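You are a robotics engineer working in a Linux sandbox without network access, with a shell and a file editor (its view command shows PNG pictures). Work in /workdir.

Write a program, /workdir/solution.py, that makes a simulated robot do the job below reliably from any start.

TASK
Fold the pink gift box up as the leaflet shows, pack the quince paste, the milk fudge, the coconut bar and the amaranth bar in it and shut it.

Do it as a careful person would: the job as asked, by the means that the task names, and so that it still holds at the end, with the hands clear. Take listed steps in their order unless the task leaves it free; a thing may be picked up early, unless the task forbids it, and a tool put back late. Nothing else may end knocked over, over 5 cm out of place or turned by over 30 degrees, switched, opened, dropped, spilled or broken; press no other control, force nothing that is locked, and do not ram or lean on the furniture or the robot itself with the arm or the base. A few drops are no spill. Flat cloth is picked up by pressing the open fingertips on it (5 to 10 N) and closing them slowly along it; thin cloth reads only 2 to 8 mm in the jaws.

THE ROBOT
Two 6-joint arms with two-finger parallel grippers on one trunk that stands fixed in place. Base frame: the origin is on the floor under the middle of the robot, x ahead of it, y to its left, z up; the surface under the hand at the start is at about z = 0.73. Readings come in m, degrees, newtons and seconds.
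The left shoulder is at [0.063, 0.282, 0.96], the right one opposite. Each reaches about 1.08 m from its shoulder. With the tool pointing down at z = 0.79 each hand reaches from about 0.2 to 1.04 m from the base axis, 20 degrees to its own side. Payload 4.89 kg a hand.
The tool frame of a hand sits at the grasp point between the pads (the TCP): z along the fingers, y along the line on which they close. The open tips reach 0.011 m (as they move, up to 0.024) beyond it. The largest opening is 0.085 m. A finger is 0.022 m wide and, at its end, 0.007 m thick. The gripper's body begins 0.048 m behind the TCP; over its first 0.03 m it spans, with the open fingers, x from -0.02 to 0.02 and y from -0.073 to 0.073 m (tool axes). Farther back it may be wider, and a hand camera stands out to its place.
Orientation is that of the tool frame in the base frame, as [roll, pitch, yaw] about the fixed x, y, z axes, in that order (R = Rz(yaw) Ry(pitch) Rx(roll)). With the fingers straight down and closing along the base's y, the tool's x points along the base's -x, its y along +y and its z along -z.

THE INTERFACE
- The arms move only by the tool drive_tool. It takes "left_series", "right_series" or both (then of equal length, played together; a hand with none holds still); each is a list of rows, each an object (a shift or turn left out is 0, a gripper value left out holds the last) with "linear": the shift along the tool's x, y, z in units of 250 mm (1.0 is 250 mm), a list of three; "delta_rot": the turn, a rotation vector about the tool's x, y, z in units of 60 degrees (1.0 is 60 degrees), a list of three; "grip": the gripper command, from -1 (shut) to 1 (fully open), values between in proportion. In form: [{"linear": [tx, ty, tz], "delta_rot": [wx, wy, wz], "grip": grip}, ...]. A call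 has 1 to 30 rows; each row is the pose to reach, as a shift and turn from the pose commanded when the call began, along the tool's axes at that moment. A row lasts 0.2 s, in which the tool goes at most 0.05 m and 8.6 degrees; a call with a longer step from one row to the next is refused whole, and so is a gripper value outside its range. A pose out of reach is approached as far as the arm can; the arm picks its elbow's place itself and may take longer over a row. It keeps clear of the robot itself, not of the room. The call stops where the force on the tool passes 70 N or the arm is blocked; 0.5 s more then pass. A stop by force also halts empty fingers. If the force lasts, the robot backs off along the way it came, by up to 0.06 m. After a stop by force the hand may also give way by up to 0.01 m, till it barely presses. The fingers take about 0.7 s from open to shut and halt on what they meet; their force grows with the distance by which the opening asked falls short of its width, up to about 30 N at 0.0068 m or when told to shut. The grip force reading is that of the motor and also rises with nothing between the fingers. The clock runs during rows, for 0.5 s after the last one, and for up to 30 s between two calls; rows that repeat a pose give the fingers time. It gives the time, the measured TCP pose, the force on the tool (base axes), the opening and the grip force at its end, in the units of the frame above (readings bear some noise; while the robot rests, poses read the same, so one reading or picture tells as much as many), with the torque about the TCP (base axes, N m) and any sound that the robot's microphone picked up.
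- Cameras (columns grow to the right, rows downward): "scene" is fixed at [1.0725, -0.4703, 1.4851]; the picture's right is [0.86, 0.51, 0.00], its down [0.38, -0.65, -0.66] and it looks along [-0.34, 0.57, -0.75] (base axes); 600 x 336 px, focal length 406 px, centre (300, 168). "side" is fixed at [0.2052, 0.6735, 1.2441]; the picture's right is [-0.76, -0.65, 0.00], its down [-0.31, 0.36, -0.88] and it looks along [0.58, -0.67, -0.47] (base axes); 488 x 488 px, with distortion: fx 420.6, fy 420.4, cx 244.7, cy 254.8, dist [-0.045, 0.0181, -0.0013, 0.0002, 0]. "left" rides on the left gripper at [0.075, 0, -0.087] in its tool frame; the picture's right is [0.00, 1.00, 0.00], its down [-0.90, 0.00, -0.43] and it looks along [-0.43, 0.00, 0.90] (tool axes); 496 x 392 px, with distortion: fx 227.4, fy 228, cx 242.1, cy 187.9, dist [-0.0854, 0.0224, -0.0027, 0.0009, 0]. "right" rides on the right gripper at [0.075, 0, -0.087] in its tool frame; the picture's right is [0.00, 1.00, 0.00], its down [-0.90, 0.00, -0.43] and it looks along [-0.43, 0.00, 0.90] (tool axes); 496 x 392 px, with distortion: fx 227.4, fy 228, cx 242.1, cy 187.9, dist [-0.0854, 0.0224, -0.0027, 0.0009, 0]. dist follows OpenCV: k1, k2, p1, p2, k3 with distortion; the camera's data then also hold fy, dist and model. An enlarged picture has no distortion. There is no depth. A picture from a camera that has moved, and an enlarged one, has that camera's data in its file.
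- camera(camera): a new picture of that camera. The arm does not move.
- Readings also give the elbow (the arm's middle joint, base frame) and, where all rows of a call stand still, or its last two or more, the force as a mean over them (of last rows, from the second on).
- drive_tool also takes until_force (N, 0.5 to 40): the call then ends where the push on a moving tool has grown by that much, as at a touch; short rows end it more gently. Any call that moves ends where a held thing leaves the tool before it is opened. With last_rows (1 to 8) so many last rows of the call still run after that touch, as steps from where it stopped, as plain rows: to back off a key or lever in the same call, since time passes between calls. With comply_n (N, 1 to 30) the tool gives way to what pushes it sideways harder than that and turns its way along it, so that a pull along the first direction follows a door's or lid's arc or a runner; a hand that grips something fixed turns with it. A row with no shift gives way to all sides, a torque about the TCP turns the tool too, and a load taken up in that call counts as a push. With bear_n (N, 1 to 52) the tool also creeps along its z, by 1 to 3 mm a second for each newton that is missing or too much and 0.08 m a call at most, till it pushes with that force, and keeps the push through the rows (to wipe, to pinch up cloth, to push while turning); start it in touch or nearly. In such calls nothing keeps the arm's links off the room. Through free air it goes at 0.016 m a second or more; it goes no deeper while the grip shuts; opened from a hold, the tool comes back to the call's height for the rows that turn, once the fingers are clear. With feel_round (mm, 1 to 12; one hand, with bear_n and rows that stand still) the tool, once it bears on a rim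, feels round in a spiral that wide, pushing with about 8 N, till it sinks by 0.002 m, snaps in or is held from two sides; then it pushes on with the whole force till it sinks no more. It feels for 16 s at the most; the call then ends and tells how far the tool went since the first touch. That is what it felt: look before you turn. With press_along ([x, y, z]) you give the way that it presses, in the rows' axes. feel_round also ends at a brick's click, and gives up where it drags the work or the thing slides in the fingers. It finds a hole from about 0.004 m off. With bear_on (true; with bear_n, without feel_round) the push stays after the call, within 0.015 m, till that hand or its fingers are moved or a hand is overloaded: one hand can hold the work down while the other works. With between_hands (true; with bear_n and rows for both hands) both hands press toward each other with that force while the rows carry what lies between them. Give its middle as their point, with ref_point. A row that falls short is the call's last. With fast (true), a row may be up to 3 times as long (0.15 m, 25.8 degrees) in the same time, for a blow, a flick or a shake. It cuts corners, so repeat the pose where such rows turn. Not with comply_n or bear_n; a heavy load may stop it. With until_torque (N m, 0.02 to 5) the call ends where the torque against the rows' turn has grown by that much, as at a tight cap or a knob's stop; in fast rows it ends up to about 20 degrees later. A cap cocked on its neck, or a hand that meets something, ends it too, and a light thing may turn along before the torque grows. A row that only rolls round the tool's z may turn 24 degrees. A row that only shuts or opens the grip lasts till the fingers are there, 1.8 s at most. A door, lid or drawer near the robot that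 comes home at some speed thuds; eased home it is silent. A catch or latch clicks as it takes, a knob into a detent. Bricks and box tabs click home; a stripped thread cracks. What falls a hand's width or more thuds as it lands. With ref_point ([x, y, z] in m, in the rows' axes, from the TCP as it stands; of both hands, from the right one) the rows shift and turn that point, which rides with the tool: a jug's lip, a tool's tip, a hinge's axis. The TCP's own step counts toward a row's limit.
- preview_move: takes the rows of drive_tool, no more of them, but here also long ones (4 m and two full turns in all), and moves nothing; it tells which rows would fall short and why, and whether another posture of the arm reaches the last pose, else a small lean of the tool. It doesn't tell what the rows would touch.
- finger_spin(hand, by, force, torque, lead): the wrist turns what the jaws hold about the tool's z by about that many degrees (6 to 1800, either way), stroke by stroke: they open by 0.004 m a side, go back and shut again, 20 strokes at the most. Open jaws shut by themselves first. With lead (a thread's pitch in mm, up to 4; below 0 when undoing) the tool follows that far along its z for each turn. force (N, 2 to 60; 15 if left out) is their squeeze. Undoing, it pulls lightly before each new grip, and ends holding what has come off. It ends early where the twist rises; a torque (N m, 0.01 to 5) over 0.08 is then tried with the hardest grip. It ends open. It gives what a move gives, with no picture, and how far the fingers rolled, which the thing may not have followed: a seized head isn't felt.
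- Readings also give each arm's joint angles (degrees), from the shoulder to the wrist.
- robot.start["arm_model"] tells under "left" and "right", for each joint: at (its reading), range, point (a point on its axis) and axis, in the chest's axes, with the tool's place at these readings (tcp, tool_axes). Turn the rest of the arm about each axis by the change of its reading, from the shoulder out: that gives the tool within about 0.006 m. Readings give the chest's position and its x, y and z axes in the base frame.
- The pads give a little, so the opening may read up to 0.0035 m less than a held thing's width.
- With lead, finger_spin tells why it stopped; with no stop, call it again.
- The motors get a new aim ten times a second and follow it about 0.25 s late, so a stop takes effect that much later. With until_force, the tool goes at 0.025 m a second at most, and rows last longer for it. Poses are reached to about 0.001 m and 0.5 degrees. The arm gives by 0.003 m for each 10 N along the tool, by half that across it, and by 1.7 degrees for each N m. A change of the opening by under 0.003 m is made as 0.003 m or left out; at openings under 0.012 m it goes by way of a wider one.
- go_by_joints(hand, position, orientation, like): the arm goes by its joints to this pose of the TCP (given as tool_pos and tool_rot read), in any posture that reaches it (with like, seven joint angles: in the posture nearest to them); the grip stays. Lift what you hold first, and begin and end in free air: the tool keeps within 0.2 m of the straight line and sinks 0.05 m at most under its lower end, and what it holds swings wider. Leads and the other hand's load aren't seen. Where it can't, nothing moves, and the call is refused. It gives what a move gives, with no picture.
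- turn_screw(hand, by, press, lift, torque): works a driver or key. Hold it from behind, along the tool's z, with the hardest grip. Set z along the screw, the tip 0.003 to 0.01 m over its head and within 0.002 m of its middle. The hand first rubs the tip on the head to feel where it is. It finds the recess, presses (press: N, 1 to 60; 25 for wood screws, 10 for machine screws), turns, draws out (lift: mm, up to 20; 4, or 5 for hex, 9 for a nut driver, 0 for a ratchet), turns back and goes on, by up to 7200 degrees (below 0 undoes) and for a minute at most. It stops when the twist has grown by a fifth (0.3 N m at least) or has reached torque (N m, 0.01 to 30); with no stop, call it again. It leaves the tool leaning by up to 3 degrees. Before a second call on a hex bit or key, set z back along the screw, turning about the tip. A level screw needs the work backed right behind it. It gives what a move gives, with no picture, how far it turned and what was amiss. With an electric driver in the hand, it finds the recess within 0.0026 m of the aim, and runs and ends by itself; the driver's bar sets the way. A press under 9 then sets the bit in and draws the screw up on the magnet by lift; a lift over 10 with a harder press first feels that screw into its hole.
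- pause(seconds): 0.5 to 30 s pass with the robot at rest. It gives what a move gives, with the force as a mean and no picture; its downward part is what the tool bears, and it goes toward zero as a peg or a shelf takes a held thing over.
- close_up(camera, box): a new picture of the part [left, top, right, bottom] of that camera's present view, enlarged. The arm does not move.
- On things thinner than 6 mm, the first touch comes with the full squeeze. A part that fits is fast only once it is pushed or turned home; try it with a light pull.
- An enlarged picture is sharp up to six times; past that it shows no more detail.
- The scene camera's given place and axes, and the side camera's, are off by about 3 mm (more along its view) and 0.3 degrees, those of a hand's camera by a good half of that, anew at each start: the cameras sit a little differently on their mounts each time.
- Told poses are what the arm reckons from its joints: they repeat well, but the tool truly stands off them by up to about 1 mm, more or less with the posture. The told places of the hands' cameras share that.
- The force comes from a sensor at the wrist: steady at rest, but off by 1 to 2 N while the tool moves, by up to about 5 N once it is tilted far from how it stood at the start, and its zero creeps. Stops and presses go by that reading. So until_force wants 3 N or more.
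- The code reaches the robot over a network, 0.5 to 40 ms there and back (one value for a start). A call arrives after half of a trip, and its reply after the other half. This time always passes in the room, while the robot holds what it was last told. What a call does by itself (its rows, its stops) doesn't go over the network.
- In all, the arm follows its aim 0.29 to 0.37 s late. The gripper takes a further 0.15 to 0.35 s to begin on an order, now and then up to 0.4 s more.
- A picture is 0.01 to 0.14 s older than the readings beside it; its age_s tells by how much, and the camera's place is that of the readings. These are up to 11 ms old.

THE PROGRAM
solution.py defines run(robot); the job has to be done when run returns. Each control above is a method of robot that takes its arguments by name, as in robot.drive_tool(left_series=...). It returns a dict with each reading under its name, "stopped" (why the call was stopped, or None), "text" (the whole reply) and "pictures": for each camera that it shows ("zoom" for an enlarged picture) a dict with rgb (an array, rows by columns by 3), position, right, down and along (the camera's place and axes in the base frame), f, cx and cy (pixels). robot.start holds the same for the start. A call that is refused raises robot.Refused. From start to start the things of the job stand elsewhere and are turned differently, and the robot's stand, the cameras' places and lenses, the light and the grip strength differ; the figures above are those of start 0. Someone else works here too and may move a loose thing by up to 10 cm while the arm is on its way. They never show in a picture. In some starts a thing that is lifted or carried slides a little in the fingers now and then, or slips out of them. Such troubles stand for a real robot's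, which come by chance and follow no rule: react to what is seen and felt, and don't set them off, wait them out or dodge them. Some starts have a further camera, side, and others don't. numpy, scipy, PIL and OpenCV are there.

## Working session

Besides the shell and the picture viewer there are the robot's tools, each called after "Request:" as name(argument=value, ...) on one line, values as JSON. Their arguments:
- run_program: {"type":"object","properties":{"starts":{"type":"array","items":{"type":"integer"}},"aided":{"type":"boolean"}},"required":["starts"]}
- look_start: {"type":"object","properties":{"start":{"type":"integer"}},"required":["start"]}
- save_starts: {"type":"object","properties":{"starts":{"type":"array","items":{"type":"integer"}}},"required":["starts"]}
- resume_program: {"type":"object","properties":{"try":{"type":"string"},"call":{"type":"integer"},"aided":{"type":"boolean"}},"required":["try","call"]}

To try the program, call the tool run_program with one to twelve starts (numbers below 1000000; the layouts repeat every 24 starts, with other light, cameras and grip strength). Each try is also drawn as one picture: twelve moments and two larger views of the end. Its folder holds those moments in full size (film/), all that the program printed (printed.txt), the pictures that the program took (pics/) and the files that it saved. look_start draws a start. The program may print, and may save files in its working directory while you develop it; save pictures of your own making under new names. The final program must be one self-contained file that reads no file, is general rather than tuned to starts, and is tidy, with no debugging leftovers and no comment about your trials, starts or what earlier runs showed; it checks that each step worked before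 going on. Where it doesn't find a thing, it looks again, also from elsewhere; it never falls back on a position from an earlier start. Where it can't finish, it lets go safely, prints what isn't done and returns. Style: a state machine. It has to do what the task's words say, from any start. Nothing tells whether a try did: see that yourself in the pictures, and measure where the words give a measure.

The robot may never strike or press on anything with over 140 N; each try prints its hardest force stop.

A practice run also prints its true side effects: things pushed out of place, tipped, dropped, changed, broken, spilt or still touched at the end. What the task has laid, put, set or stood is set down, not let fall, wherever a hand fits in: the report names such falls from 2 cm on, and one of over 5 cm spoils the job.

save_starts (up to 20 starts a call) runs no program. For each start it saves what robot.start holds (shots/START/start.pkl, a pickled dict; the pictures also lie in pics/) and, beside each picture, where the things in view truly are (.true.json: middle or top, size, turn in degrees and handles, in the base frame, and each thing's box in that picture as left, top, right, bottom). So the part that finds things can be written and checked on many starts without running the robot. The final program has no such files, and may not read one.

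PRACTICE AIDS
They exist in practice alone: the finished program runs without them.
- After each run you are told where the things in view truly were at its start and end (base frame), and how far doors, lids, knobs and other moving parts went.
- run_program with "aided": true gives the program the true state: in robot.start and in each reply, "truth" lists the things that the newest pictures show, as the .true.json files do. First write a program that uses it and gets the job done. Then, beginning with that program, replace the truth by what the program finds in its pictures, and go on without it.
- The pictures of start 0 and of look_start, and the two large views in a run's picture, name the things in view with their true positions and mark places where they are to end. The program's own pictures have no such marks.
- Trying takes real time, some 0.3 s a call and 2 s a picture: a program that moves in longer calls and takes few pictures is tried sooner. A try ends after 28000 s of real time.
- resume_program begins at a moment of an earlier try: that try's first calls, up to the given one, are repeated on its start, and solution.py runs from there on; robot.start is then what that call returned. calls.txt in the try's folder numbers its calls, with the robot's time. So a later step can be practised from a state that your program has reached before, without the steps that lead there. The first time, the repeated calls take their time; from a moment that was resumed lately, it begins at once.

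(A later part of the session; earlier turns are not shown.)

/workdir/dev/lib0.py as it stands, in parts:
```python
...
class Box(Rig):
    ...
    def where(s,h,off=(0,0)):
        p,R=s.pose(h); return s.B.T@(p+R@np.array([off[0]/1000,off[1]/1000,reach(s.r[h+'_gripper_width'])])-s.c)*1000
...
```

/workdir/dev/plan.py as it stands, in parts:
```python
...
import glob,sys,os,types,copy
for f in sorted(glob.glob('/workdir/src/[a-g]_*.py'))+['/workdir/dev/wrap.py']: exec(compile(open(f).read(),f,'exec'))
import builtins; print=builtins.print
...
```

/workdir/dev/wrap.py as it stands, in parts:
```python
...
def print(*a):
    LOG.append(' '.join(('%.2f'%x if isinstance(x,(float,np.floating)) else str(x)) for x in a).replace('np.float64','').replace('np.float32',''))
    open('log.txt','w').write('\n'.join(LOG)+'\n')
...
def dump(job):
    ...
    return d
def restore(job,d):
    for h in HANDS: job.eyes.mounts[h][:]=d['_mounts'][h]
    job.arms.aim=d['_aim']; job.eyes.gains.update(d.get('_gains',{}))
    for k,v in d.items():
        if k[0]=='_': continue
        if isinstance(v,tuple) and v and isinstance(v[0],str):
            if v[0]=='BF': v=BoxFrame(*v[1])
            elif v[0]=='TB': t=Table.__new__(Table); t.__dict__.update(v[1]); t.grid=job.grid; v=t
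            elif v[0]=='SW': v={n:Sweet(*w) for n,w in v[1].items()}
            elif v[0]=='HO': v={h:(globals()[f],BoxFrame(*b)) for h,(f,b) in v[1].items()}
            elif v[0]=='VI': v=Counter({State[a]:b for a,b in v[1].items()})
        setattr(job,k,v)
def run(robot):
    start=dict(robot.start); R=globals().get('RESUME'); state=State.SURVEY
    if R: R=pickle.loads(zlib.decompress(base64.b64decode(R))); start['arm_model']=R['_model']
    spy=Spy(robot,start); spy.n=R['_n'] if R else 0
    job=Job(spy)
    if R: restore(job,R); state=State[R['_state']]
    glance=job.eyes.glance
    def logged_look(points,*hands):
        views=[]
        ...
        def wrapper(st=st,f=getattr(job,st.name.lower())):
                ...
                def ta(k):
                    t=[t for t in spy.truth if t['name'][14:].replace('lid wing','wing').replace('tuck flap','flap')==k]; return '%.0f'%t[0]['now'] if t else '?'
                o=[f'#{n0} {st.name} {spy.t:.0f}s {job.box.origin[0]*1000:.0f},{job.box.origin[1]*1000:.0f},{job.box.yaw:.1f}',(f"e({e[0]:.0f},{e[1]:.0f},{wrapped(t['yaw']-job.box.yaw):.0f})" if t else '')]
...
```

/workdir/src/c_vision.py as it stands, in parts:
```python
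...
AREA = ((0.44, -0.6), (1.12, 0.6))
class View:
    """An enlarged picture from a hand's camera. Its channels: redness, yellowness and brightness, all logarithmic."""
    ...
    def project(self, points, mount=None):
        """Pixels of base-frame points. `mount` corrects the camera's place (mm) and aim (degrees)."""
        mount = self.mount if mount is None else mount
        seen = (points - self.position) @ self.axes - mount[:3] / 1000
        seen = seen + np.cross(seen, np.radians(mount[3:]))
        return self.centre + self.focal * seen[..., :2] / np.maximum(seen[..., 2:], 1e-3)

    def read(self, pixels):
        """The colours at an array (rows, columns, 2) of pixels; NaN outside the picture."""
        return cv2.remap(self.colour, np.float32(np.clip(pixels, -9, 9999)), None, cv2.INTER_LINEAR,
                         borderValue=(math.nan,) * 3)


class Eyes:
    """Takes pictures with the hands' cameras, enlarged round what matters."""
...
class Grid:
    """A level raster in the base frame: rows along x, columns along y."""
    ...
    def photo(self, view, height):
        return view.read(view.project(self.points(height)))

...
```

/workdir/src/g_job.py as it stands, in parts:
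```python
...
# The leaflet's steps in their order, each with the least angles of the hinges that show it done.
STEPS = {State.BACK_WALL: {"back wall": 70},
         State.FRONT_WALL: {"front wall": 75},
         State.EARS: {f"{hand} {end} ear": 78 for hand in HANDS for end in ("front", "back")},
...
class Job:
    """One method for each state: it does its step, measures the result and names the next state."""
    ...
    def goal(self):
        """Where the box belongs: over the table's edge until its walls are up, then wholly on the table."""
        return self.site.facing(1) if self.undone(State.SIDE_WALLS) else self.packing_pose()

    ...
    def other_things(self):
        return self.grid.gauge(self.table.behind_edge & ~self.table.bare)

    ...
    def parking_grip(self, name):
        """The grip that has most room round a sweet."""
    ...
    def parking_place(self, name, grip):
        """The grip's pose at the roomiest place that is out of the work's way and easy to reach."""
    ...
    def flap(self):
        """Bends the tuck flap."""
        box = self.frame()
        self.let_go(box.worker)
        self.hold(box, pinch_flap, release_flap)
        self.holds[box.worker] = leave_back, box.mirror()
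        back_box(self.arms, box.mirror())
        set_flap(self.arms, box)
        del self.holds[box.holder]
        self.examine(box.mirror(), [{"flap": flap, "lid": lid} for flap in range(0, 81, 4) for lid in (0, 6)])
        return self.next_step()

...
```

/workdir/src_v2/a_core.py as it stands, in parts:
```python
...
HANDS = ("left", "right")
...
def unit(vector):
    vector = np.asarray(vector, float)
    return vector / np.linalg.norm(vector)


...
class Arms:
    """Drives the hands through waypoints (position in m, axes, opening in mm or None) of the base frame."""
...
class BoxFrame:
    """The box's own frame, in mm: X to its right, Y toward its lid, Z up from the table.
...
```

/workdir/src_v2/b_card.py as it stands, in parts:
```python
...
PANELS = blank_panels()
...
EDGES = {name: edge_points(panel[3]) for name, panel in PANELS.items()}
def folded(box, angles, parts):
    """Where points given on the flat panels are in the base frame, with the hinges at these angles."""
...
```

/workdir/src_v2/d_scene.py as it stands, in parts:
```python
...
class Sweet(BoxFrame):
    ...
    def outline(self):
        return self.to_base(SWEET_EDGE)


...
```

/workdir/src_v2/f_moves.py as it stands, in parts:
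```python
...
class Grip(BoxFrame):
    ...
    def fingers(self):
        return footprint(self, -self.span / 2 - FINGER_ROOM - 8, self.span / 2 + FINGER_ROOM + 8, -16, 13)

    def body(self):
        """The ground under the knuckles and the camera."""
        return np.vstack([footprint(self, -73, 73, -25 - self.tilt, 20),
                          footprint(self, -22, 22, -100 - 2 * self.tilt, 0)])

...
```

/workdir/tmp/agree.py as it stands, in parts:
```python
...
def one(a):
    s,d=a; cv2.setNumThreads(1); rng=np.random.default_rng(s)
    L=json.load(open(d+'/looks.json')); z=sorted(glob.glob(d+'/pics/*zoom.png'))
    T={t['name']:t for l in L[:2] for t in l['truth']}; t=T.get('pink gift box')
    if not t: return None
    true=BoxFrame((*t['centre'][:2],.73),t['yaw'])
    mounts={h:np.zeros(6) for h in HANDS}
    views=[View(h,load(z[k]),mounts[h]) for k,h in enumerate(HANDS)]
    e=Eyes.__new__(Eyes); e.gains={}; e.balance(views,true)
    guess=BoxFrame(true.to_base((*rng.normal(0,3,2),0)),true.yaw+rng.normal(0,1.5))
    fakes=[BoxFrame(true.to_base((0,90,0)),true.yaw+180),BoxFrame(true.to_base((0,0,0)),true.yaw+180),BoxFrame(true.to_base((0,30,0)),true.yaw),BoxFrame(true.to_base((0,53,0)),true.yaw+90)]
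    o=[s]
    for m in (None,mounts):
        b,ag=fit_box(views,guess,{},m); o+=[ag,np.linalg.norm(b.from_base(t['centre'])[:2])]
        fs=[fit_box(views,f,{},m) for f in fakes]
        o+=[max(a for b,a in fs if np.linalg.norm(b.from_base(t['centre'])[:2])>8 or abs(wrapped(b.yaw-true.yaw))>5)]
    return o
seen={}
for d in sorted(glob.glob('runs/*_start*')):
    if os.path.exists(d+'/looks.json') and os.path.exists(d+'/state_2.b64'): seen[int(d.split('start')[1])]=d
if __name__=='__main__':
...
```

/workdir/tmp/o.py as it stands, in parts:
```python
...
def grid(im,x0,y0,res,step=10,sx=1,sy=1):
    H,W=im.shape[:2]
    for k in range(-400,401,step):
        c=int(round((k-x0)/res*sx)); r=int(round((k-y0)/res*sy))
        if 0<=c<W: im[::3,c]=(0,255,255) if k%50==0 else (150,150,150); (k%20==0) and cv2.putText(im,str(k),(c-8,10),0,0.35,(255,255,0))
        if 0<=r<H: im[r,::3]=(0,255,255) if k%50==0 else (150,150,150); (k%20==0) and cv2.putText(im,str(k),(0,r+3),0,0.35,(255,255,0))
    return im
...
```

```bash
cd /workdir; dev/lg.sh 090 | grep -v '^$' | cut -c1-200 | awk '/^== 64/{s=1;next} /^==/{s=0} !s'; echo; cut -c1-230 runs/090_start64/log.txt
```

```text
== start1011: 3 parks, 3 drags, [682s #422] end
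   pick 292 coc r 58 6 w=81.9 F=0.0 ([0.648, -0.222, 0.739], -146.0) None
PACK: the coconut bar is not where it was
#292 RECOVER 470s 584,-1,-90.4 e(-1,1,0)
   pick 368 ama l 58 6 w=54.9 F=16.5 ([0.713, 0.277, 0.739], -76.0) [-2. -3.]
== start58: 3 parks, 2 drags, [620s #368] end
== start59: 1 parks, 2 drags, [581s #348] end
   pick 269 ama l 58 6 w=82.3 F=0.1 ([0.881, 0.329, 0.739], 65.0) None
PACK: the amaranth bar is not where it was
#269 RECOVER 434s 634,61,-90.0 e(0,1,-0)
== start60: 2 parks, 3 drags, [610s #369] end
== start61: 1 parks, 2 drags, [558s #323] end
#256 PACK 456s 634,26,-90.7 e(1,0,1) ama [-35. -12.] -1 (array([-35., -13.,  11.]), 0)
== start62: 2 parks, 2 drags, [598s #346] end
   pick 223 qui l 58 20 w=53.9 F=1.1 ([0.712, 0.351, 0.739], -28.0) [ 0. -2.]
== start63: 3 parks, 3 drags, [676s #418] end
   pick 51 qui l 58 6 w=54.0 F=1.0 ([0.783, 0.16, 0.739], 129.0) [-1. -1.]
   pick 316 coc r 58 6 w=82.4 F=0.0 ([0.973, -0.411, 0.739], -90.0) None
PACK: the coconut bar is not where it was
#316 RECOVER 502s 681,-81,-90.0 e(0,2,-0)
== start64: 11 parks, 2 drags, [523s #302] end
   ! 53 park/carry row 8 (left hand): the force on the tool passed its limit at 106 N (the readings are from after the stop) l:z0.785 w53.2 F3.0
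PARK: stopped in row 8 (left hand): the force on the tool passed its limit at 106 N (the readings are from after the stop); the commanded pose is now the measured one
#53 RECOVER 86s 741,153,-109.1 e(0,-0,0)
   pick 77 ama l 58 6 w=53.2 F=4.1 ([0.95, 0.276, 0.739], 84.0) [-1. -3.]
   ! 79 park/carry row 8 (left hand): the force on the tool passed its limit at 88 N (the readings are from after the stop) l:z0.788 w52.4 F2.6
PARK: stopped in row 8 (left hand): the force on the tool passed its limit at 88 N (the readings are from after the stop); the commanded pose is now the measured one
#79 RECOVER 125s 741,153,-109.0 e(0,-0,0)
   pick 103 ama l 58 6 w=52.8 F=3.6 ([0.951, 0.276, 0.739], 84.0) [-1. -3.]
   ! 105 park/carry row 8 (left hand): the force on the tool passed its limit at 82 N (the readings are from after the stop) l:z0.788 w52.4 F1.9
PARK: stopped in row 8 (left hand): the force on the tool passed its limit at 82 N (the readings are from after the stop); the commanded pose is now the measured one
#105 RECOVER 168s 742,153,-109.0 e(1,-0,-0)
   pick 129 ama l 58 6 w=52.8 F=2.8 ([0.951, 0.275, 0.739], 84.0) [-1. -2.]
   ! 131 park/carry row 8 (left hand): the force on the tool passed its limit at 89 N (the readings are from after the stop) l:z0.789 w52.4 F1.7
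PARK: stopped in row 8 (left hand): the force on the tool passed its limit at 89 N (the readings are from after the stop); the commanded pose is now the measured one
#131 RECOVER 207s 741,153,-109.0 e(0,-0,0)
   pick 155 ama l 58 6 w=52.4 F=3.1 ([0.953, 0.275, 0.739], 84.0) [-1. -2.]
   ! 157 park/carry row 8 (left hand): the force on the tool passed its limit at 96 N (the readings are from after the stop) l:z0.789 w51.3 F0.0
PARK: stopped in row 8 (left hand): the force on the tool passed its limit at 96 N (the readings are from after the stop); the commanded pose is now the measured one
#157 RECOVER 247s 741,153,-109.0 e(1,-0,0)
#250 EARS 452s 643,101,-90.5 e(0,0,1) lfe=0/92 lbe=90/89
Not done: left front ear, left inner wall, right inner wall, quince paste, milk fudge, coconut bar, amaranth bar, left wing, right wing, flap, lid
#298 GIVE_UP 523s 643,101,-90.5 e(0,0,1)
== start65: 3 parks, 2 drags, [609s #369] end
== start66: 3 parks, 3 drags, [665s #399] end
   pick 51 ama l 58 18 w=56.8 F=16.8 ([0.947, 0.146, 0.739], 27.0) [-3. -2.]
== start67: 2 parks, 3 drags, [640s #376] end
   pick 28 coc r 58 6 w=60.7 F=21.3 ([0.821, -0.287, 0.74], -166.0) [ 3. -1.]
#149 EARS 271s 593,-70,-90.4 e(1,1,0) bw=76/74 lfe=0/92 lbe=93/87
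== start68: 2 parks, 2 drags, [621s #378] end
   pick 266 ama l 58 6 w=82.4 F=0.0 ([0.859, 0.134, 0.739], -33.0) None
PACK: the amaranth bar is not where it was
#266 RECOVER 430s 634,-1,-89.3 e(0,1,-1)

#2 SURVEY 15s 742,154,-109.1 e(1,-0,0) site [641. 100.] -1 coc0.79e1 qui0.54e3 mil0.52e1 ama0.38e5
   pick 28 qui l 58 6 w=53.9 F=1.5 ([0.693, 0.345, 0.739], -51.0) [-1. -3.]
#15 PARK 44s 742,154,-109.1 e(1,-0,0)
#33 SURVEY 48s 741,153,-109.1 e(0,-0,0)
   pick 51 ama l 58 6 w=55.2 F=9.4 ([0.949, 0.277, 0.739], 85.0) [-1. -3.]
   ! 53 park/carry row 8 (left hand): the force on the tool passed its limit at 106 N (the readings are from after the stop) l:z0.785 w53.2 F3.0
#38 PARK 75s 741,153,-109.1 e(0,-0,0)
PARK: stopped in row 8 (left hand): the force on the tool passed its limit at 106 N (the readings are from after the stop); the commanded pose is now the measured one
#53 RECOVER 86s 741,153,-109.1 e(0,-0,0)
#59 SURVEY 90s 741,153,-109.0 e(0,-0,0)
   pick 77 ama l 58 6 w=53.2 F=4.1 ([0.95, 0.276, 0.739], 84.0) [-1. -3.]
   ! 79 park/carry row 8 (left hand): the force on the tool passed its limit at 88 N (the readings are from after the stop) l:z0.788 w52.4 F2.6
#64 PARK 115s 741,153,-109.0 e(0,-0,0)
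PARK: stopped in row 8 (left hand): the force on the tool passed its limit at 88 N (the readings are from after the stop); the commanded pose is now the measured one
#79 RECOVER 125s 741,153,-109.0 e(0,-0,0)
#85 SURVEY 129s 742,153,-109.0 e(1,-0,-0)
   pick 103 ama l 58 6 w=52.8 F=3.6 ([0.951, 0.276, 0.739], 84.0) [-1. -3.]
   ! 105 park/carry row 8 (left hand): the force on the tool passed its limit at 82 N (the readings are from after the stop) l:z0.788 w52.4 F1.9
#90 PARK 157s 742,153,-109.0 e(1,-0,-0)
PARK: stopped in row 8 (left hand): the force on the tool passed its limit at 82 N (the readings are from after the stop); the commanded pose is now the measured one
#105 RECOVER 168s 742,153,-109.0 e(1,-0,-0)
#111 SURVEY 172s 741,153,-109.0 e(0,-0,0)
   pick 129 ama l 58 6 w=52.8 F=2.8 ([0.951, 0.275, 0.739], 84.0) [-1. -2.]
   ! 131 park/carry row 8 (left hand): the force on the tool passed its limit at 89 N (the readings are from after the stop) l:z0.789 w52.4 F1.7
#116 PARK 198s 741,153,-109.0 e(0,-0,0)
PARK: stopped in row 8 (left hand): the force on the tool passed its limit at 89 N (the readings are from after the stop); the commanded pose is now the measured one
#131 RECOVER 207s 741,153,-109.0 e(0,-0,0)
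#137 SURVEY 211s 741,153,-109.0 e(1,-0,0)
   pick 155 ama l 58 6 w=52.4 F=3.1 ([0.953, 0.275, 0.739], 84.0) [-1. -2.]
   ! 157 park/carry row 8 (left hand): the force on the tool passed its limit at 96 N (the readings are from after the stop) l:z0.789 w51.3 F0.0
#142 PARK 236s 741,153,-109.0 e(1,-0,0)
PARK: stopped in row 8 (left hand): the force on the tool passed its limit at 96 N (the readings are from after the stop); the commanded pose is now the measured one
#157 RECOVER 247s 741,153,-109.0 e(1,-0,0)
#164 SURVEY 251s 741,154,-109.0 e(1,-0,0)
#169 DRAG 270s 741,154,-109.0 e(1,-0,0)
#179 SURVEY 275s 653,109,-92.6 e(1,-0,1)
#184 DRAG 294s 653,109,-92.6 e(1,-0,1)
#194 SURVEY 308s 643,101,-90.5 e(0,-1,1)
#207 BACK_WALL 345s 643,101,-90.5 e(1,-2,-0) bw=84/83 l=-16/-16
#225 FRONT_WALL 369s 643,101,-90.5 e(0,-1,-0) fw=90/87
   pinch_front_wall w=2.0 F=23.2
#234 EARS 408s 643,101,-90.5 e(0,0,1) bw=76/76 rfe=96/94 rbe=87/87
   pinch_front_wall w=2.0 F=23.3
#250 EARS 452s 643,101,-90.5 e(0,0,1) lfe=0/92 lbe=90/89
#266 EARS 468s 643,101,-90.5 e(0,0,1)
#274 EARS 484s 643,101,-90.5 e(0,0,1)
#282 EARS 501s 643,101,-90.5 e(0,0,1)
#290 EARS 517s 643,101,-90.5 e(0,0,1)
Not done: left front ear, left inner wall, right inner wall, quince paste, milk fudge, coconut bar, amaranth bar, left wing, right wing, flap, lid
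#298 GIVE_UP 523s 643,101,-90.5 e(0,0,1)
[523s #302] end
```

View /workdir/runs/090_start64/film.png

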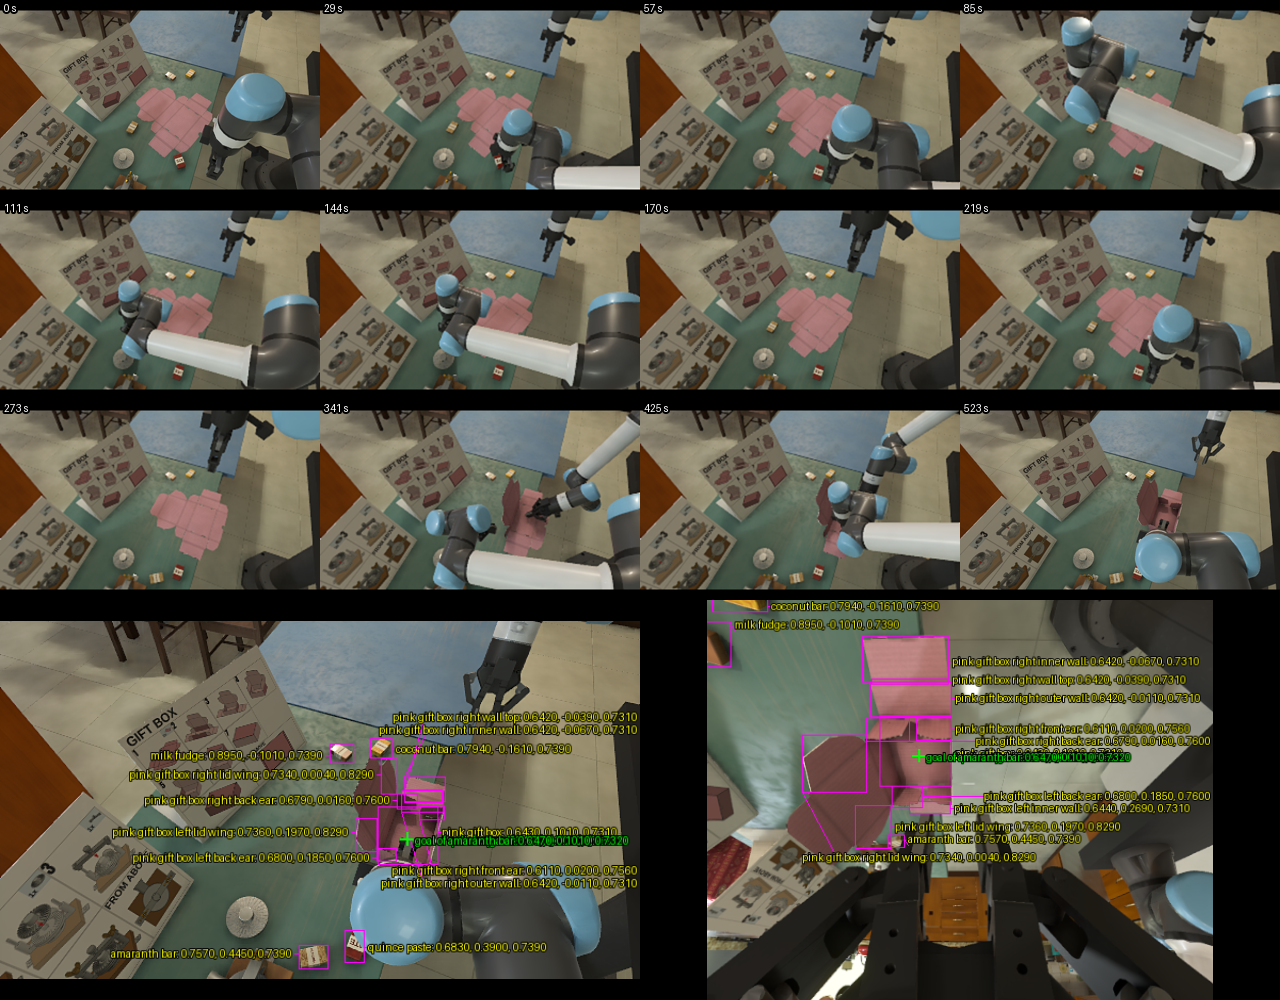

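```bash
cd /workdir; cat > tmp/st.py <<'E'
import sys,glob,json,os,numpy as np,cv2,pickle,zlib,base64
from PIL import Image
src=''.join(open(f).read() for f in sorted(glob.glob('/workdir/src/[a-g]_*.py'))); exec(src)
w=open('/workdir/dev/wrap.py').read(); exec(w[w.index('def restore'):w.index('def run(robot)')])
np.set_printoptions(suppress=True,precision=3,linewidth=200)
def state(f):
    R=pickle.loads(zlib.decompress(base64.b64decode(open(f).read())))
    job=Job.__new__(Job); job.grid=Grid(*AREA,.002); job.arms=Arms.__new__(Arms); job.eyes=Eyes.__new__(Eyes)
    job.eyes.mounts={h:np.zeros(6) for h in HANDS}; job.eyes.gains={}
    job.arms.shoulders={h:np.add((0,0,.96),R['_model'][h]['point'][0]) for h in HANDS}
    restore(job,R); return job
def load(p):
    d=json.load(open(p[:-4]+'.json')); d['rgb']=np.array(Image.open(p).convert('RGB')); return d
def topview(job,d):
    z=sorted(glob.glob(d+'/pics/*zoom.png')); ph=[]
    for k,h in enumerate(HANDS):
        v=View(h,load(z[k])); v.colour=v.rgb; ph.append(job.grid.photo(v,.73))
    img=np.where(job.grid.y[...,None]>0,ph[0],ph[1]); return np.uint8(np.nan_to_num(img))
def dots(img,grid,pts,c):
    for p in np.int32(np.round((np.asarray(pts)[:,:2]-grid.low)/grid.step)):
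        if 0<=p[0]<img.shape[0] and 0<=p[1]<img.shape[1]: img[p[0],p[1]]=c
E
cat > tmp/d8.py <<'E'
exec(open('tmp/st.py').read())
job=state('runs/090_start64/state_38.b64'); n='amaranth bar'
g=job.parking_grip(n); goal=job.parking_place(n,g)
print(g.origin,g.yaw,g.tilt,g.span,'->',goal.origin,goal.yaw, 'things',job.other_things()(goal.body()))
img=topview(job,'runs/090_start64'); m=img.copy(); m[~job.table.bare]//=3
for x in (img,m):
    dots(x,job.grid,g.body(),(0,255,0)); dots(x,job.grid,goal.body(),(255,255,0)); dots(x,job.grid,goal.fingers(),(255,0,0))
    for s in job.sweets.values(): dots(x,job.grid,s.outline(),(0,255,255))
Image.fromarray(np.vstack([img[::-1,::-1],m[::-1,::-1]])).resize((1200,1360),0).crop((0,0,900,1360)).save('tmp/b.png')
E
python3 tmp/d8.py; python3 - <<'E'
import json
L=json.load(open('/workdir/runs/090_start64/looks.json'))
for t in L[0]['truth']:
    if 'pink' not in t['name']: print(t['name'],t.get('centre'),t.get('size'))
E
```

```text
[0.954 0.276 0.73 ] -90.0 6 58.0 -> [0.74 0.54 0.73] -90 things 21.5752
quince paste [0.693, 0.345, 0.739] [0.058, 0.034, 0.017]
milk fudge [0.895, -0.101, 0.739] [0.058, 0.034, 0.017]
coconut bar [0.794, -0.161, 0.739] [0.058, 0.034, 0.017]
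amaranth bar [0.949, 0.277, 0.739] [0.058, 0.034, 0.017]
```

View /workdir/tmp/b.png

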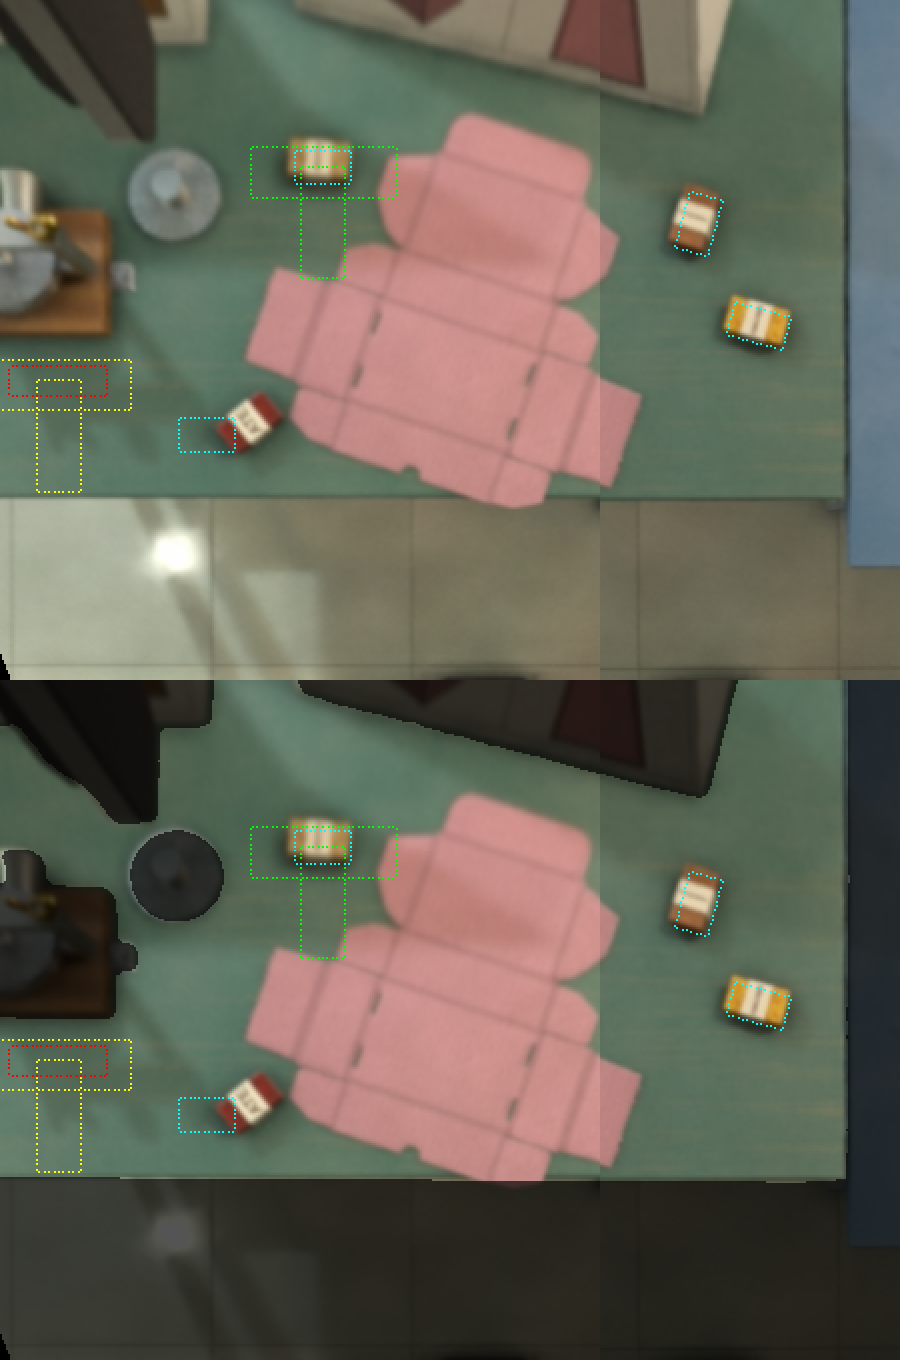

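```bash
cd /workdir; cat > tmp/d9.py <<'E'
exec(open('tmp/st.py').read())
def views_of(d,key):
    L=json.load(open(d+'/looks.json')); z=sorted(glob.glob(d+'/pics/*zoom.png'),key=lambda p:int(os.path.basename(p).split('_')[0]))
    return [(l,p) for l,p in zip(L,z) if key in l['by'][0]]
if __name__=='__main__':
  out=[]
  for d,idx in (('runs/090_start64',(0,1,2)),('runs/090_start67',(0,1,2))):
    V=views_of(d,'ears/examine')
    for i in idx:
        l,p=V[i]; v=View(l['hand'],load(p),np.array(l['mount'])); box=BoxFrame(*l['box']); A=dict(l['angles'])
        T={t['name'][14:]:t['now'] for t in l['truth'] if 'now' in t and t['name'].startswith('pink')}
        img=load(p)['rgb'].copy(); print(d,l['n'],l['hand'],p,img.shape)
        for n in (l['hand']+' front ear',l['hand']+' back ear'):
            if n in T:
                px=v.project(folded(box,{**A,**T},{n:EDGES[n][0]})[n])
                for q in px: cv2.circle(img,tuple(int(round(c)) for c in q),1,(0,255,0),-1)
        out.append(cv2.resize(img,(520,430)))
  Image.fromarray(np.vstack([np.hstack(out[:3]),np.hstack(out[3:])])).save('tmp/b.png')
E
python3 tmp/d9.py
```

```text
runs/090_start64 250 right runs/090_start64/pics/288_zoom.png (388, 496, 3)
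runs/090_start64 266 left runs/090_start64/pics/306_zoom.png (388, 496, 3)
runs/090_start64 274 left runs/090_start64/pics/314_zoom.png (388, 496, 3)
runs/090_start67 165 left runs/090_start67/pics/196_zoom.png (388, 496, 3)
runs/090_start67 173 left runs/090_start67/pics/205_zoom.png (388, 496, 3)
runs/090_start67 189 right runs/090_start67/pics/223_zoom.png (388, 496, 3)
```

View /workdir/tmp/b.png

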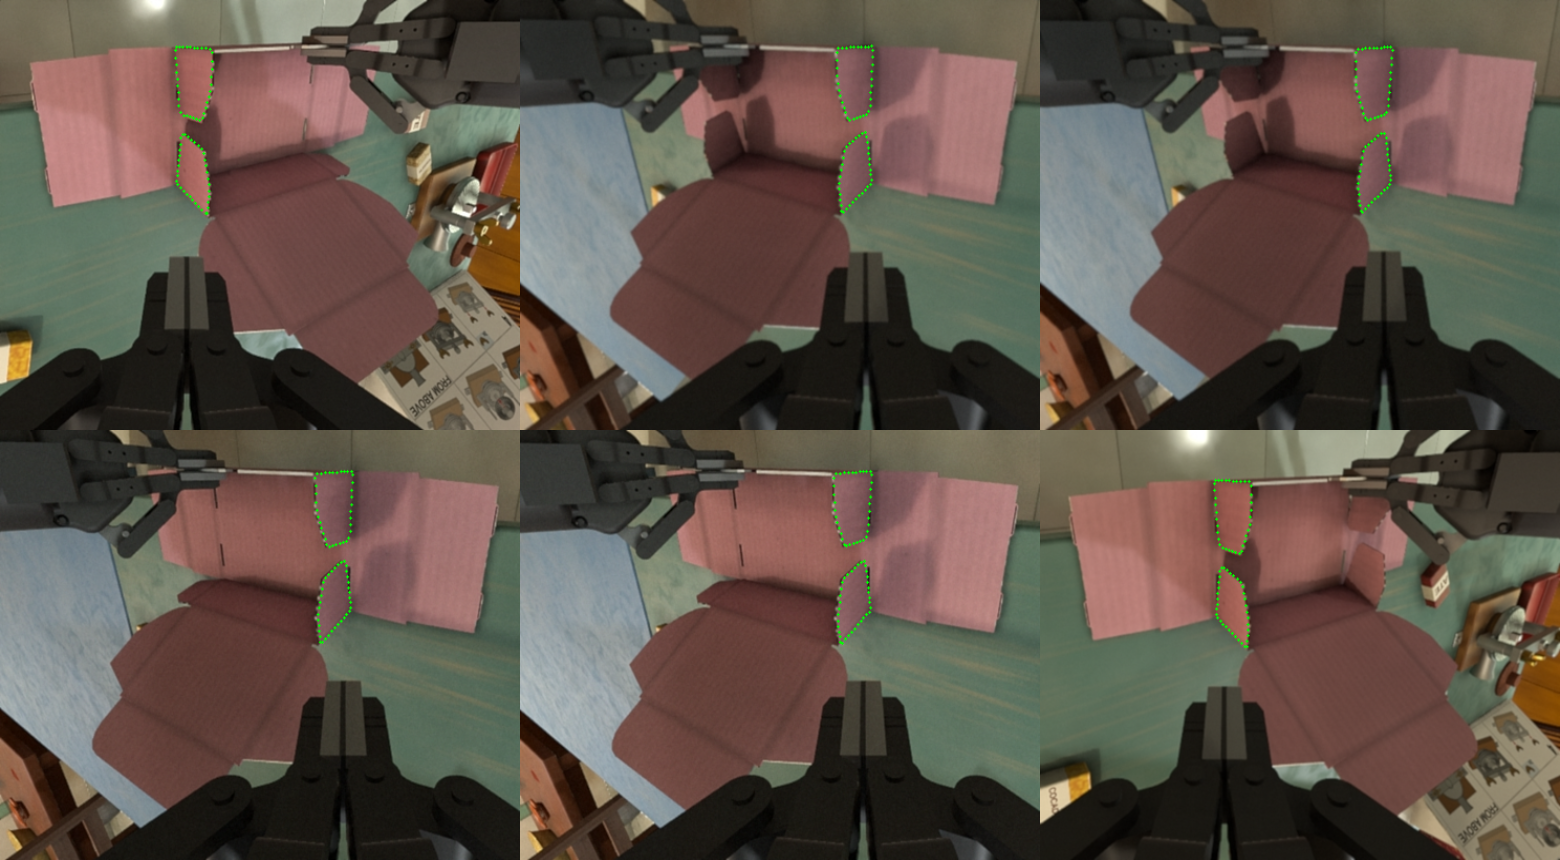

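```bash
cd /workdir; cat > tmp/ear.py <<'E'
exec(open('tmp/st.py').read())
from multiprocessing import Pool
ANG=list(range(30,125,3))
def prof(view,box,angles,name):
    points,outward=EDGES[name]
    upper=points[(outward[:,1]*np.sign(points[:,1])>0.6)&(abs(points[:,0]-PANELS[name][1][0])>8)]
    o=[]
    for a in ANG:
        px=view.project(folded(box,{**angles,name:a},{name:upper})[name]); n=unit(px[-1]-px[0])[::-1]*(1,-1)
        o.append(view.read(px[:,None]+np.arange(-6,7)[:,None]*n))
    return np.array(o)
def one(d):
    cv2.setNumThreads(1)
    try: L=json.load(open(d+'/looks.json'))
    except Exception: return []
    z=sorted(glob.glob(d+'/pics/*zoom.png'),key=lambda p:int(os.path.basename(p).split('_')[0]))
    if len(z)!=len(L): return []
    o=[]
    for l,p in zip(L,z):
        by=l['by'][0]
        if not by.endswith(('examine/look','inspect_box/look')) or 'angles' not in l: continue
        T={t['name'][14:].replace('lid wing','wing').replace('tuck flap','flap'):t['now'] for t in l['truth'] if 'now' in t and t['name'].startswith('pink')}
        A=dict(l['angles']); h=l['hand']; names=[]
        if '/ears/' in by: names=[h+' front ear',h+' back ear']
        elif '/front_wall/' in by: names=[h+' front ear',h+' back ear']; A['front wall']=90
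        elif '/wings/' in by or (A.get('left inner wall',0)>85 and A.get('right inner wall',0)>85 and 'flap' not in A and '/flap/' not in by): names=[h+' wing']
        if '/ears/' in by and 'back wall' in T: A['back wall']=T['back wall']
        if not names: continue
        v=View(h,load(p),np.array(l['mount'])); box=BoxFrame(*l['box'])
        for n in names:
            if n in T: o.append((d,l['n'],n,T[n],prof(v,box,A,n)))
    return o
if __name__=='__main__':
    ds=[d for d in sorted(glob.glob('runs/*_start*')) if os.path.exists(d+'/state_2.b64')]
    with Pool(2) as p: R=sum(p.map(one,ds),[])
    pickle.dump(R,open('tmp/ear.pkl','wb')); print(len(R))
E
time python3 tmp/ear.py
cat > tmp/ear2.py <<'E'
import pickle,numpy as np,warnings; warnings.simplefilter('ignore')
R=pickle.load(open('tmp/ear.pkl','rb')); ANG=np.arange(30,125,3)
def ptp(w,k=4): return lambda P: np.median(np.nan_to_num(np.linalg.norm(np.ptp(P[:,:,6-k:7+k],axis=2)*w,axis=-1)),1)
def mptp(w,k=4): return lambda P: np.nan_to_num(np.linalg.norm(np.ptp(P[:,:,6-k:7+k].mean(1),axis=1)*w,axis=-1))
def dptp(w,k=4): return lambda P: np.nan_to_num(np.linalg.norm(np.ptp(np.median(P[:,:,6-k:7+k]-P[:,:,6-k:7+k].mean(2,keepdims=True),1),axis=1)*w,axis=-1))
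M={'now':ptp((0,0,1)),'111':ptp((1,1,1)),'221':ptp((2,2,1)),'mean001':mptp((0,0,1)),'mean221':mptp((2,2,1)),'mean331':mptp((3,3,1)),'med001':dptp((0,0,1)),'med221':dptp((2,2,1)),'med331':dptp((3,3,1)),'med441':dptp((4,4,1))}
for m,f in M.items():
  for k in (1,2):
    o=[]
    for kind in ('ear','wing'):
        pos,neg,err=[],[],[]
        for d,n,name,t,P in R:
            if kind not in name: continue
            c=f(P); s=c.max()-k*np.median(c)
            if t>70: pos.append(s); err.append(ANG[c.argmax()]-t)
            elif t<15: neg.append(s)
        pos,neg,err=np.sort(pos),np.sort(neg),np.sort(err)
        o.append(f'{kind} {len(pos)}/{len(neg)} pos {pos[:4].round(2)} p5 {np.percentile(pos,5):.2f} neg {neg[-2:].round(2)} p90 {np.percentile(neg,90):.2f} err {err[:2].round()} {err[-1:].round()}')
    print(m,k,' | '.join(o))
E
python3 tmp/ear2.py
```

```text
788
real	0m12.814s
user	0m23.104s
sys	0m0.816s
Traceback (most recent call last):
  File "/workdir/tmp/ear2.py", line 18, in <module>
    o.append(f'{kind} {len(pos)}/{len(neg)} pos {pos[:4].round(2)} p5 {np.percentile(pos,5):.2f} neg {neg[-2:].round(2)} p90 {np.percentile(neg,90):.2f} err {err[:2].round()} {err[-1:].round()}')
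                                                                                                                              ~~~~~~~~~~~~~^^^^^^^^
IndexError: index -1 is out of bounds for axis 0 with size 0
```

```bash
cd /workdir; python3 - <<'E'
s=open('tmp/ear.py').read()
s=s.replace("            if n in T: o.append((d,l['n'],n,T[n],prof(v,box,A,n)))","""            t=T.get(n, 0 if '/front_wall/' in by or ('wing' in n and '/wings/' not in by and n not in A) else None)
            if t is not None: o.append((d,l['n'],n,t,prof(v,box,A,n)))""")
open('tmp/ear.py','w').write(s)
E
python3 tmp/ear.py; python3 tmp/ear2.py
```

```text
936
now 1 ear 320/148 pos [0.11 0.13 0.13 0.13] p5 0.26 neg [0.16 0.16] p90 0.13 err [-7. -5.] [13.] | wing 141/327 pos [0.37 0.39 0.42 0.45] p5 0.55 neg [0.09 0.09] p90 0.08 err [1. 1.] [14.]
now 2 ear 320/148 pos [0.06 0.06 0.07 0.07] p5 0.20 neg [0.08 0.1 ] p90 0.05 err [-7. -5.] [13.] | wing 141/327 pos [0.33 0.35 0.38 0.39] p5 0.50 neg [0.06 0.07] p90 0.04 err [1. 1.] [14.]
111 1 ear 320/148 pos [0.19 0.2  0.2  0.2 ] p5 0.30 neg [0.15 0.16] p90 0.13 err [-45. -43.] [11.] | wing 141/327 pos [0.45 0.46 0.48 0.49] p5 0.60 neg [0.1  0.11] p90 0.07 err [1. 1.] [14.]
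111 2 ear 320/148 pos [0.13 0.13 0.14 0.14] p5 0.22 neg [0.07 0.1 ] p90 0.04 err [-45. -43.] [11.] | wing 141/327 pos [0.38 0.4  0.41 0.42] p5 0.53 neg [0.06 0.06] p90 0.03 err [1. 1.] [14.]
221 1 ear 320/148 pos [0.33 0.35 0.37 0.37] p5 0.40 neg [0.16 0.17] p90 0.13 err [-46. -45.] [12.] | wing 141/327 pos [0.62 0.62 0.64 0.66] p5 0.73 neg [0.17 0.2 ] p90 0.06 err [-53. -52.] [14.]
221 2 ear 320/148 pos [0.27 0.28 0.28 0.29] p5 0.31 neg [0.08 0.09] p90 0.03 err [-46. -45.] [12.] | wing 141/327 pos [0.52 0.52 0.54 0.57] p5 0.64 neg [0.1  0.12] p90 0.01 err [-53. -52.] [14.]
mean001 1 ear 320/148 pos [0.06 0.06 0.06 0.07] p5 0.16 neg [0.11 0.11] p90 0.09 err [-3. -2.] [8.] | wing 141/327 pos [0.23 0.24 0.26 0.3 ] p5 0.32 neg [0.21 0.23] p90 0.18 err [-0.  1.] [15.]
mean001 2 ear 320/148 pos [-0.   -0.    0.01  0.01] p5 0.11 neg [0.09 0.09] p90 0.07 err [-3. -2.] [8.] | wing 141/327 pos [0.18 0.19 0.22 0.24] p5 0.26 neg [0.2  0.21] p90 0.17 err [-0.  1.] [15.]
mean221 1 ear 320/148 pos [0.24 0.25 0.28 0.28] p5 0.31 neg [0.12 0.12] p90 0.10 err [-48. -47.] [8.] | wing 141/327 pos [0.15 0.16 0.18 0.19] p5 0.23 neg [0.31 0.32] p90 0.26 err [-53. -52.] [15.]
mean221 2 ear 320/148 pos [0.18 0.19 0.2  0.21] p5 0.24 neg [0.09 0.1 ] p90 0.06 err [-48. -47.] [8.] | wing 141/327 pos [-0.05 -0.04 -0.03 -0.01] p5 0.04 neg [0.29 0.29] p90 0.23 err [-53. -52.] [15.]
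mean331 1 ear 320/148 pos [0.34 0.34 0.35 0.35] p5 0.42 neg [0.13 0.14] p90 0.11 err [-48. -47.] [9.] | wing 141/327 pos [0.17 0.23 0.26 0.28] p5 0.30 neg [0.41 0.42] p90 0.35 err [-53. -52.] [13.]
mean331 2 ear 320/148 pos [0.25 0.25 0.25 0.26] p5 0.30 neg [0.1  0.11] p90 0.06 err [-48. -47.] [9.] | wing 141/327 pos [-0.06 -0.03  0.    0.  ] p5 0.02 neg [0.37 0.37] p90 0.31 err [-53. -52.] [13.]
med001 1 ear 320/148 pos [0.07 0.08 0.08 0.1 ] p5 0.19 neg [0.18 0.18] p90 0.13 err [-5. -5.] [8.] | wing 141/327 pos [0.04 0.13 0.14 0.17] p5 0.21 neg [0.11 0.11] p90 0.09 err [-0.  1.] [15.]
med001 2 ear 320/148 pos [0.03 0.03 0.04 0.06] p5 0.15 neg [0.14 0.14] p90 0.09 err [-5. -5.] [8.] | wing 141/327 pos [0.02 0.1  0.11 0.13] p5 0.18 neg [0.09 0.09] p90 0.07 err [-0.  1.] [15.]
med221 1 ear 320/148 pos [0.27 0.28 0.28 0.31] p5 0.34 neg [0.16 0.19] p90 0.12 err [-45. -44.] [8.] | wing 141/327 pos [0.09 0.2  0.21 0.21] p5 0.29 neg [0.09 0.14] p90 0.08 err [-53. -52.] [15.]
med221 2 ear 320/148 pos [0.21 0.21 0.24 0.26] p5 0.29 neg [0.11 0.15] p90 0.07 err [-45. -44.] [8.] | wing 141/327 pos [0.04 0.15 0.15 0.16] p5 0.24 neg [0.07 0.1 ] p90 0.05 err [-53. -52.] [15.]
med331 1 ear 320/148 pos [0.36 0.37 0.37 0.4 ] p5 0.46 neg [0.15 0.2 ] p90 0.12 err [-46. -45.] [8.] | wing 141/327 pos [0.13 0.24 0.26 0.27] p5 0.37 neg [0.14 0.2 ] p90 0.07 err [-53. -52.] [15.]
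med331 2 ear 320/148 pos [0.29 0.3  0.32 0.34] p5 0.41 neg [0.1  0.15] p90 0.06 err [-46. -45.] [8.] | wing 141/327 pos [0.06 0.18 0.19 0.2 ] p5 0.30 neg [0.09 0.16] p90 0.04 err [-53. -52.] [15.]
med441 1 ear 320/148 pos [0.47 0.48 0.48 0.49] p5 0.58 neg [0.16 0.22] p90 0.13 err [-46. -45.] [9.] | wing 141/327 pos [0.18 0.27 0.33 0.33] p5 0.46 neg [0.2  0.27] p90 0.08 err [-53. -52.] [15.]
med441 2 ear 320/148 pos [0.39 0.4  0.41 0.42] p5 0.52 neg [0.1  0.16] p90 0.05 err [-46. -45.] [9.] | wing 141/327 pos [0.08 0.2  0.25 0.25] p5 0.38 neg [0.13 0.21] p90 0.03 err [-53. -52.] [15.]
```

```bash
cd /workdir; sed -i "s/^M=.*/M={'now':ptp((0,0,1)),'111':ptp((1,1,1)),'1.5':ptp((1.5,1.5,1)),'221':ptp((2,2,1)),'231':ptp((2,3,1)),'121':ptp((1,2,1))}/; s/c=f(P); s=/c=f(P)[10:]; s=/; s/ANG\[c.argmax()\]/ANG[10:][c.argmax()]/" tmp/ear2.py; python3 tmp/ear2.py
```

```text
now 1 ear 320/148 pos [0.11 0.12 0.12 0.13] p5 0.24 neg [0.19 0.2 ] p90 0.15 err [-7. -5.] [13.] | wing 141/327 pos [0.35 0.39 0.4  0.44] p5 0.55 neg [0.05 0.05] p90 0.03 err [1. 1.] [14.]
now 2 ear 320/148 pos [0.05 0.06 0.06 0.07] p5 0.17 neg [0.12 0.14] p90 0.09 err [-7. -5.] [13.] | wing 141/327 pos [0.29 0.34 0.34 0.39] p5 0.49 neg [0.02 0.02] p90 0.00 err [1. 1.] [14.]
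111 1 ear 320/148 pos [0.19 0.19 0.2  0.2 ] p5 0.28 neg [0.18 0.19] p90 0.15 err [-5. -4.] [11.] | wing 141/327 pos [0.44 0.45 0.47 0.48] p5 0.60 neg [0.05 0.05] p90 0.03 err [1. 1.] [14.]
111 2 ear 320/148 pos [0.12 0.12 0.12 0.13] p5 0.19 neg [0.11 0.11] p90 0.08 err [-5. -4.] [11.] | wing 141/327 pos [0.37 0.39 0.4  0.41] p5 0.53 neg [0.01 0.01] p90 -0.01 err [1. 1.] [14.]
1.5 1 ear 320/148 pos [0.27 0.27 0.28 0.28] p5 0.33 neg [0.18 0.18] p90 0.14 err [-5. -4.] [14.] | wing 141/327 pos [0.53 0.54 0.54 0.54] p5 0.65 neg [0.05 0.05] p90 0.03 err [1. 1.] [14.]
1.5 2 ear 320/148 pos [0.18 0.19 0.19 0.19] p5 0.23 neg [0.1  0.11] p90 0.06 err [-5. -4.] [14.] | wing 141/327 pos [0.44 0.45 0.45 0.45] p5 0.58 neg [-0. -0.] p90 -0.01 err [1. 1.] [14.]
221 1 ear 320/148 pos [0.31 0.32 0.35 0.35] p5 0.38 neg [0.17 0.18] p90 0.14 err [-5. -4.] [12.] | wing 141/327 pos [0.59 0.61 0.64 0.66] p5 0.73 neg [0.05 0.06] p90 0.03 err [1. 1.] [14.]
221 2 ear 320/148 pos [0.22 0.23 0.24 0.26] p5 0.28 neg [0.09 0.1 ] p90 0.05 err [-5. -4.] [12.] | wing 141/327 pos [0.47 0.52 0.54 0.56] p5 0.63 neg [-0.01 -0.01] p90 -0.02 err [1. 1.] [14.]
231 1 ear 320/148 pos [0.3  0.36 0.36 0.37] p5 0.42 neg [0.17 0.17] p90 0.14 err [-5. -5.] [12.] | wing 141/327 pos [0.58 0.6  0.67 0.68] p5 0.75 neg [0.05 0.06] p90 0.03 err [-1.  1.] [14.]
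231 2 ear 320/148 pos [0.21 0.23 0.25 0.26] p5 0.29 neg [0.08 0.09] p90 0.03 err [-5. -5.] [12.] | wing 141/327 pos [0.44 0.48 0.54 0.55] p5 0.60 neg [-0.01 -0.01] p90 -0.03 err [-1.  1.] [14.]
121 1 ear 320/148 pos [0.25 0.26 0.26 0.26] p5 0.31 neg [0.17 0.18] p90 0.14 err [-5. -4.] [11.] | wing 141/327 pos [0.44 0.47 0.49 0.51] p5 0.61 neg [0.05 0.05] p90 0.03 err [1. 1.] [14.]
121 2 ear 320/148 pos [0.17 0.17 0.18 0.18] p5 0.22 neg [0.1  0.11] p90 0.07 err [-5. -4.] [11.] | wing 141/327 pos [0.36 0.39 0.41 0.42] p5 0.53 neg [-0. -0.] p90 -0.01 err [1. 1.] [14.]
```

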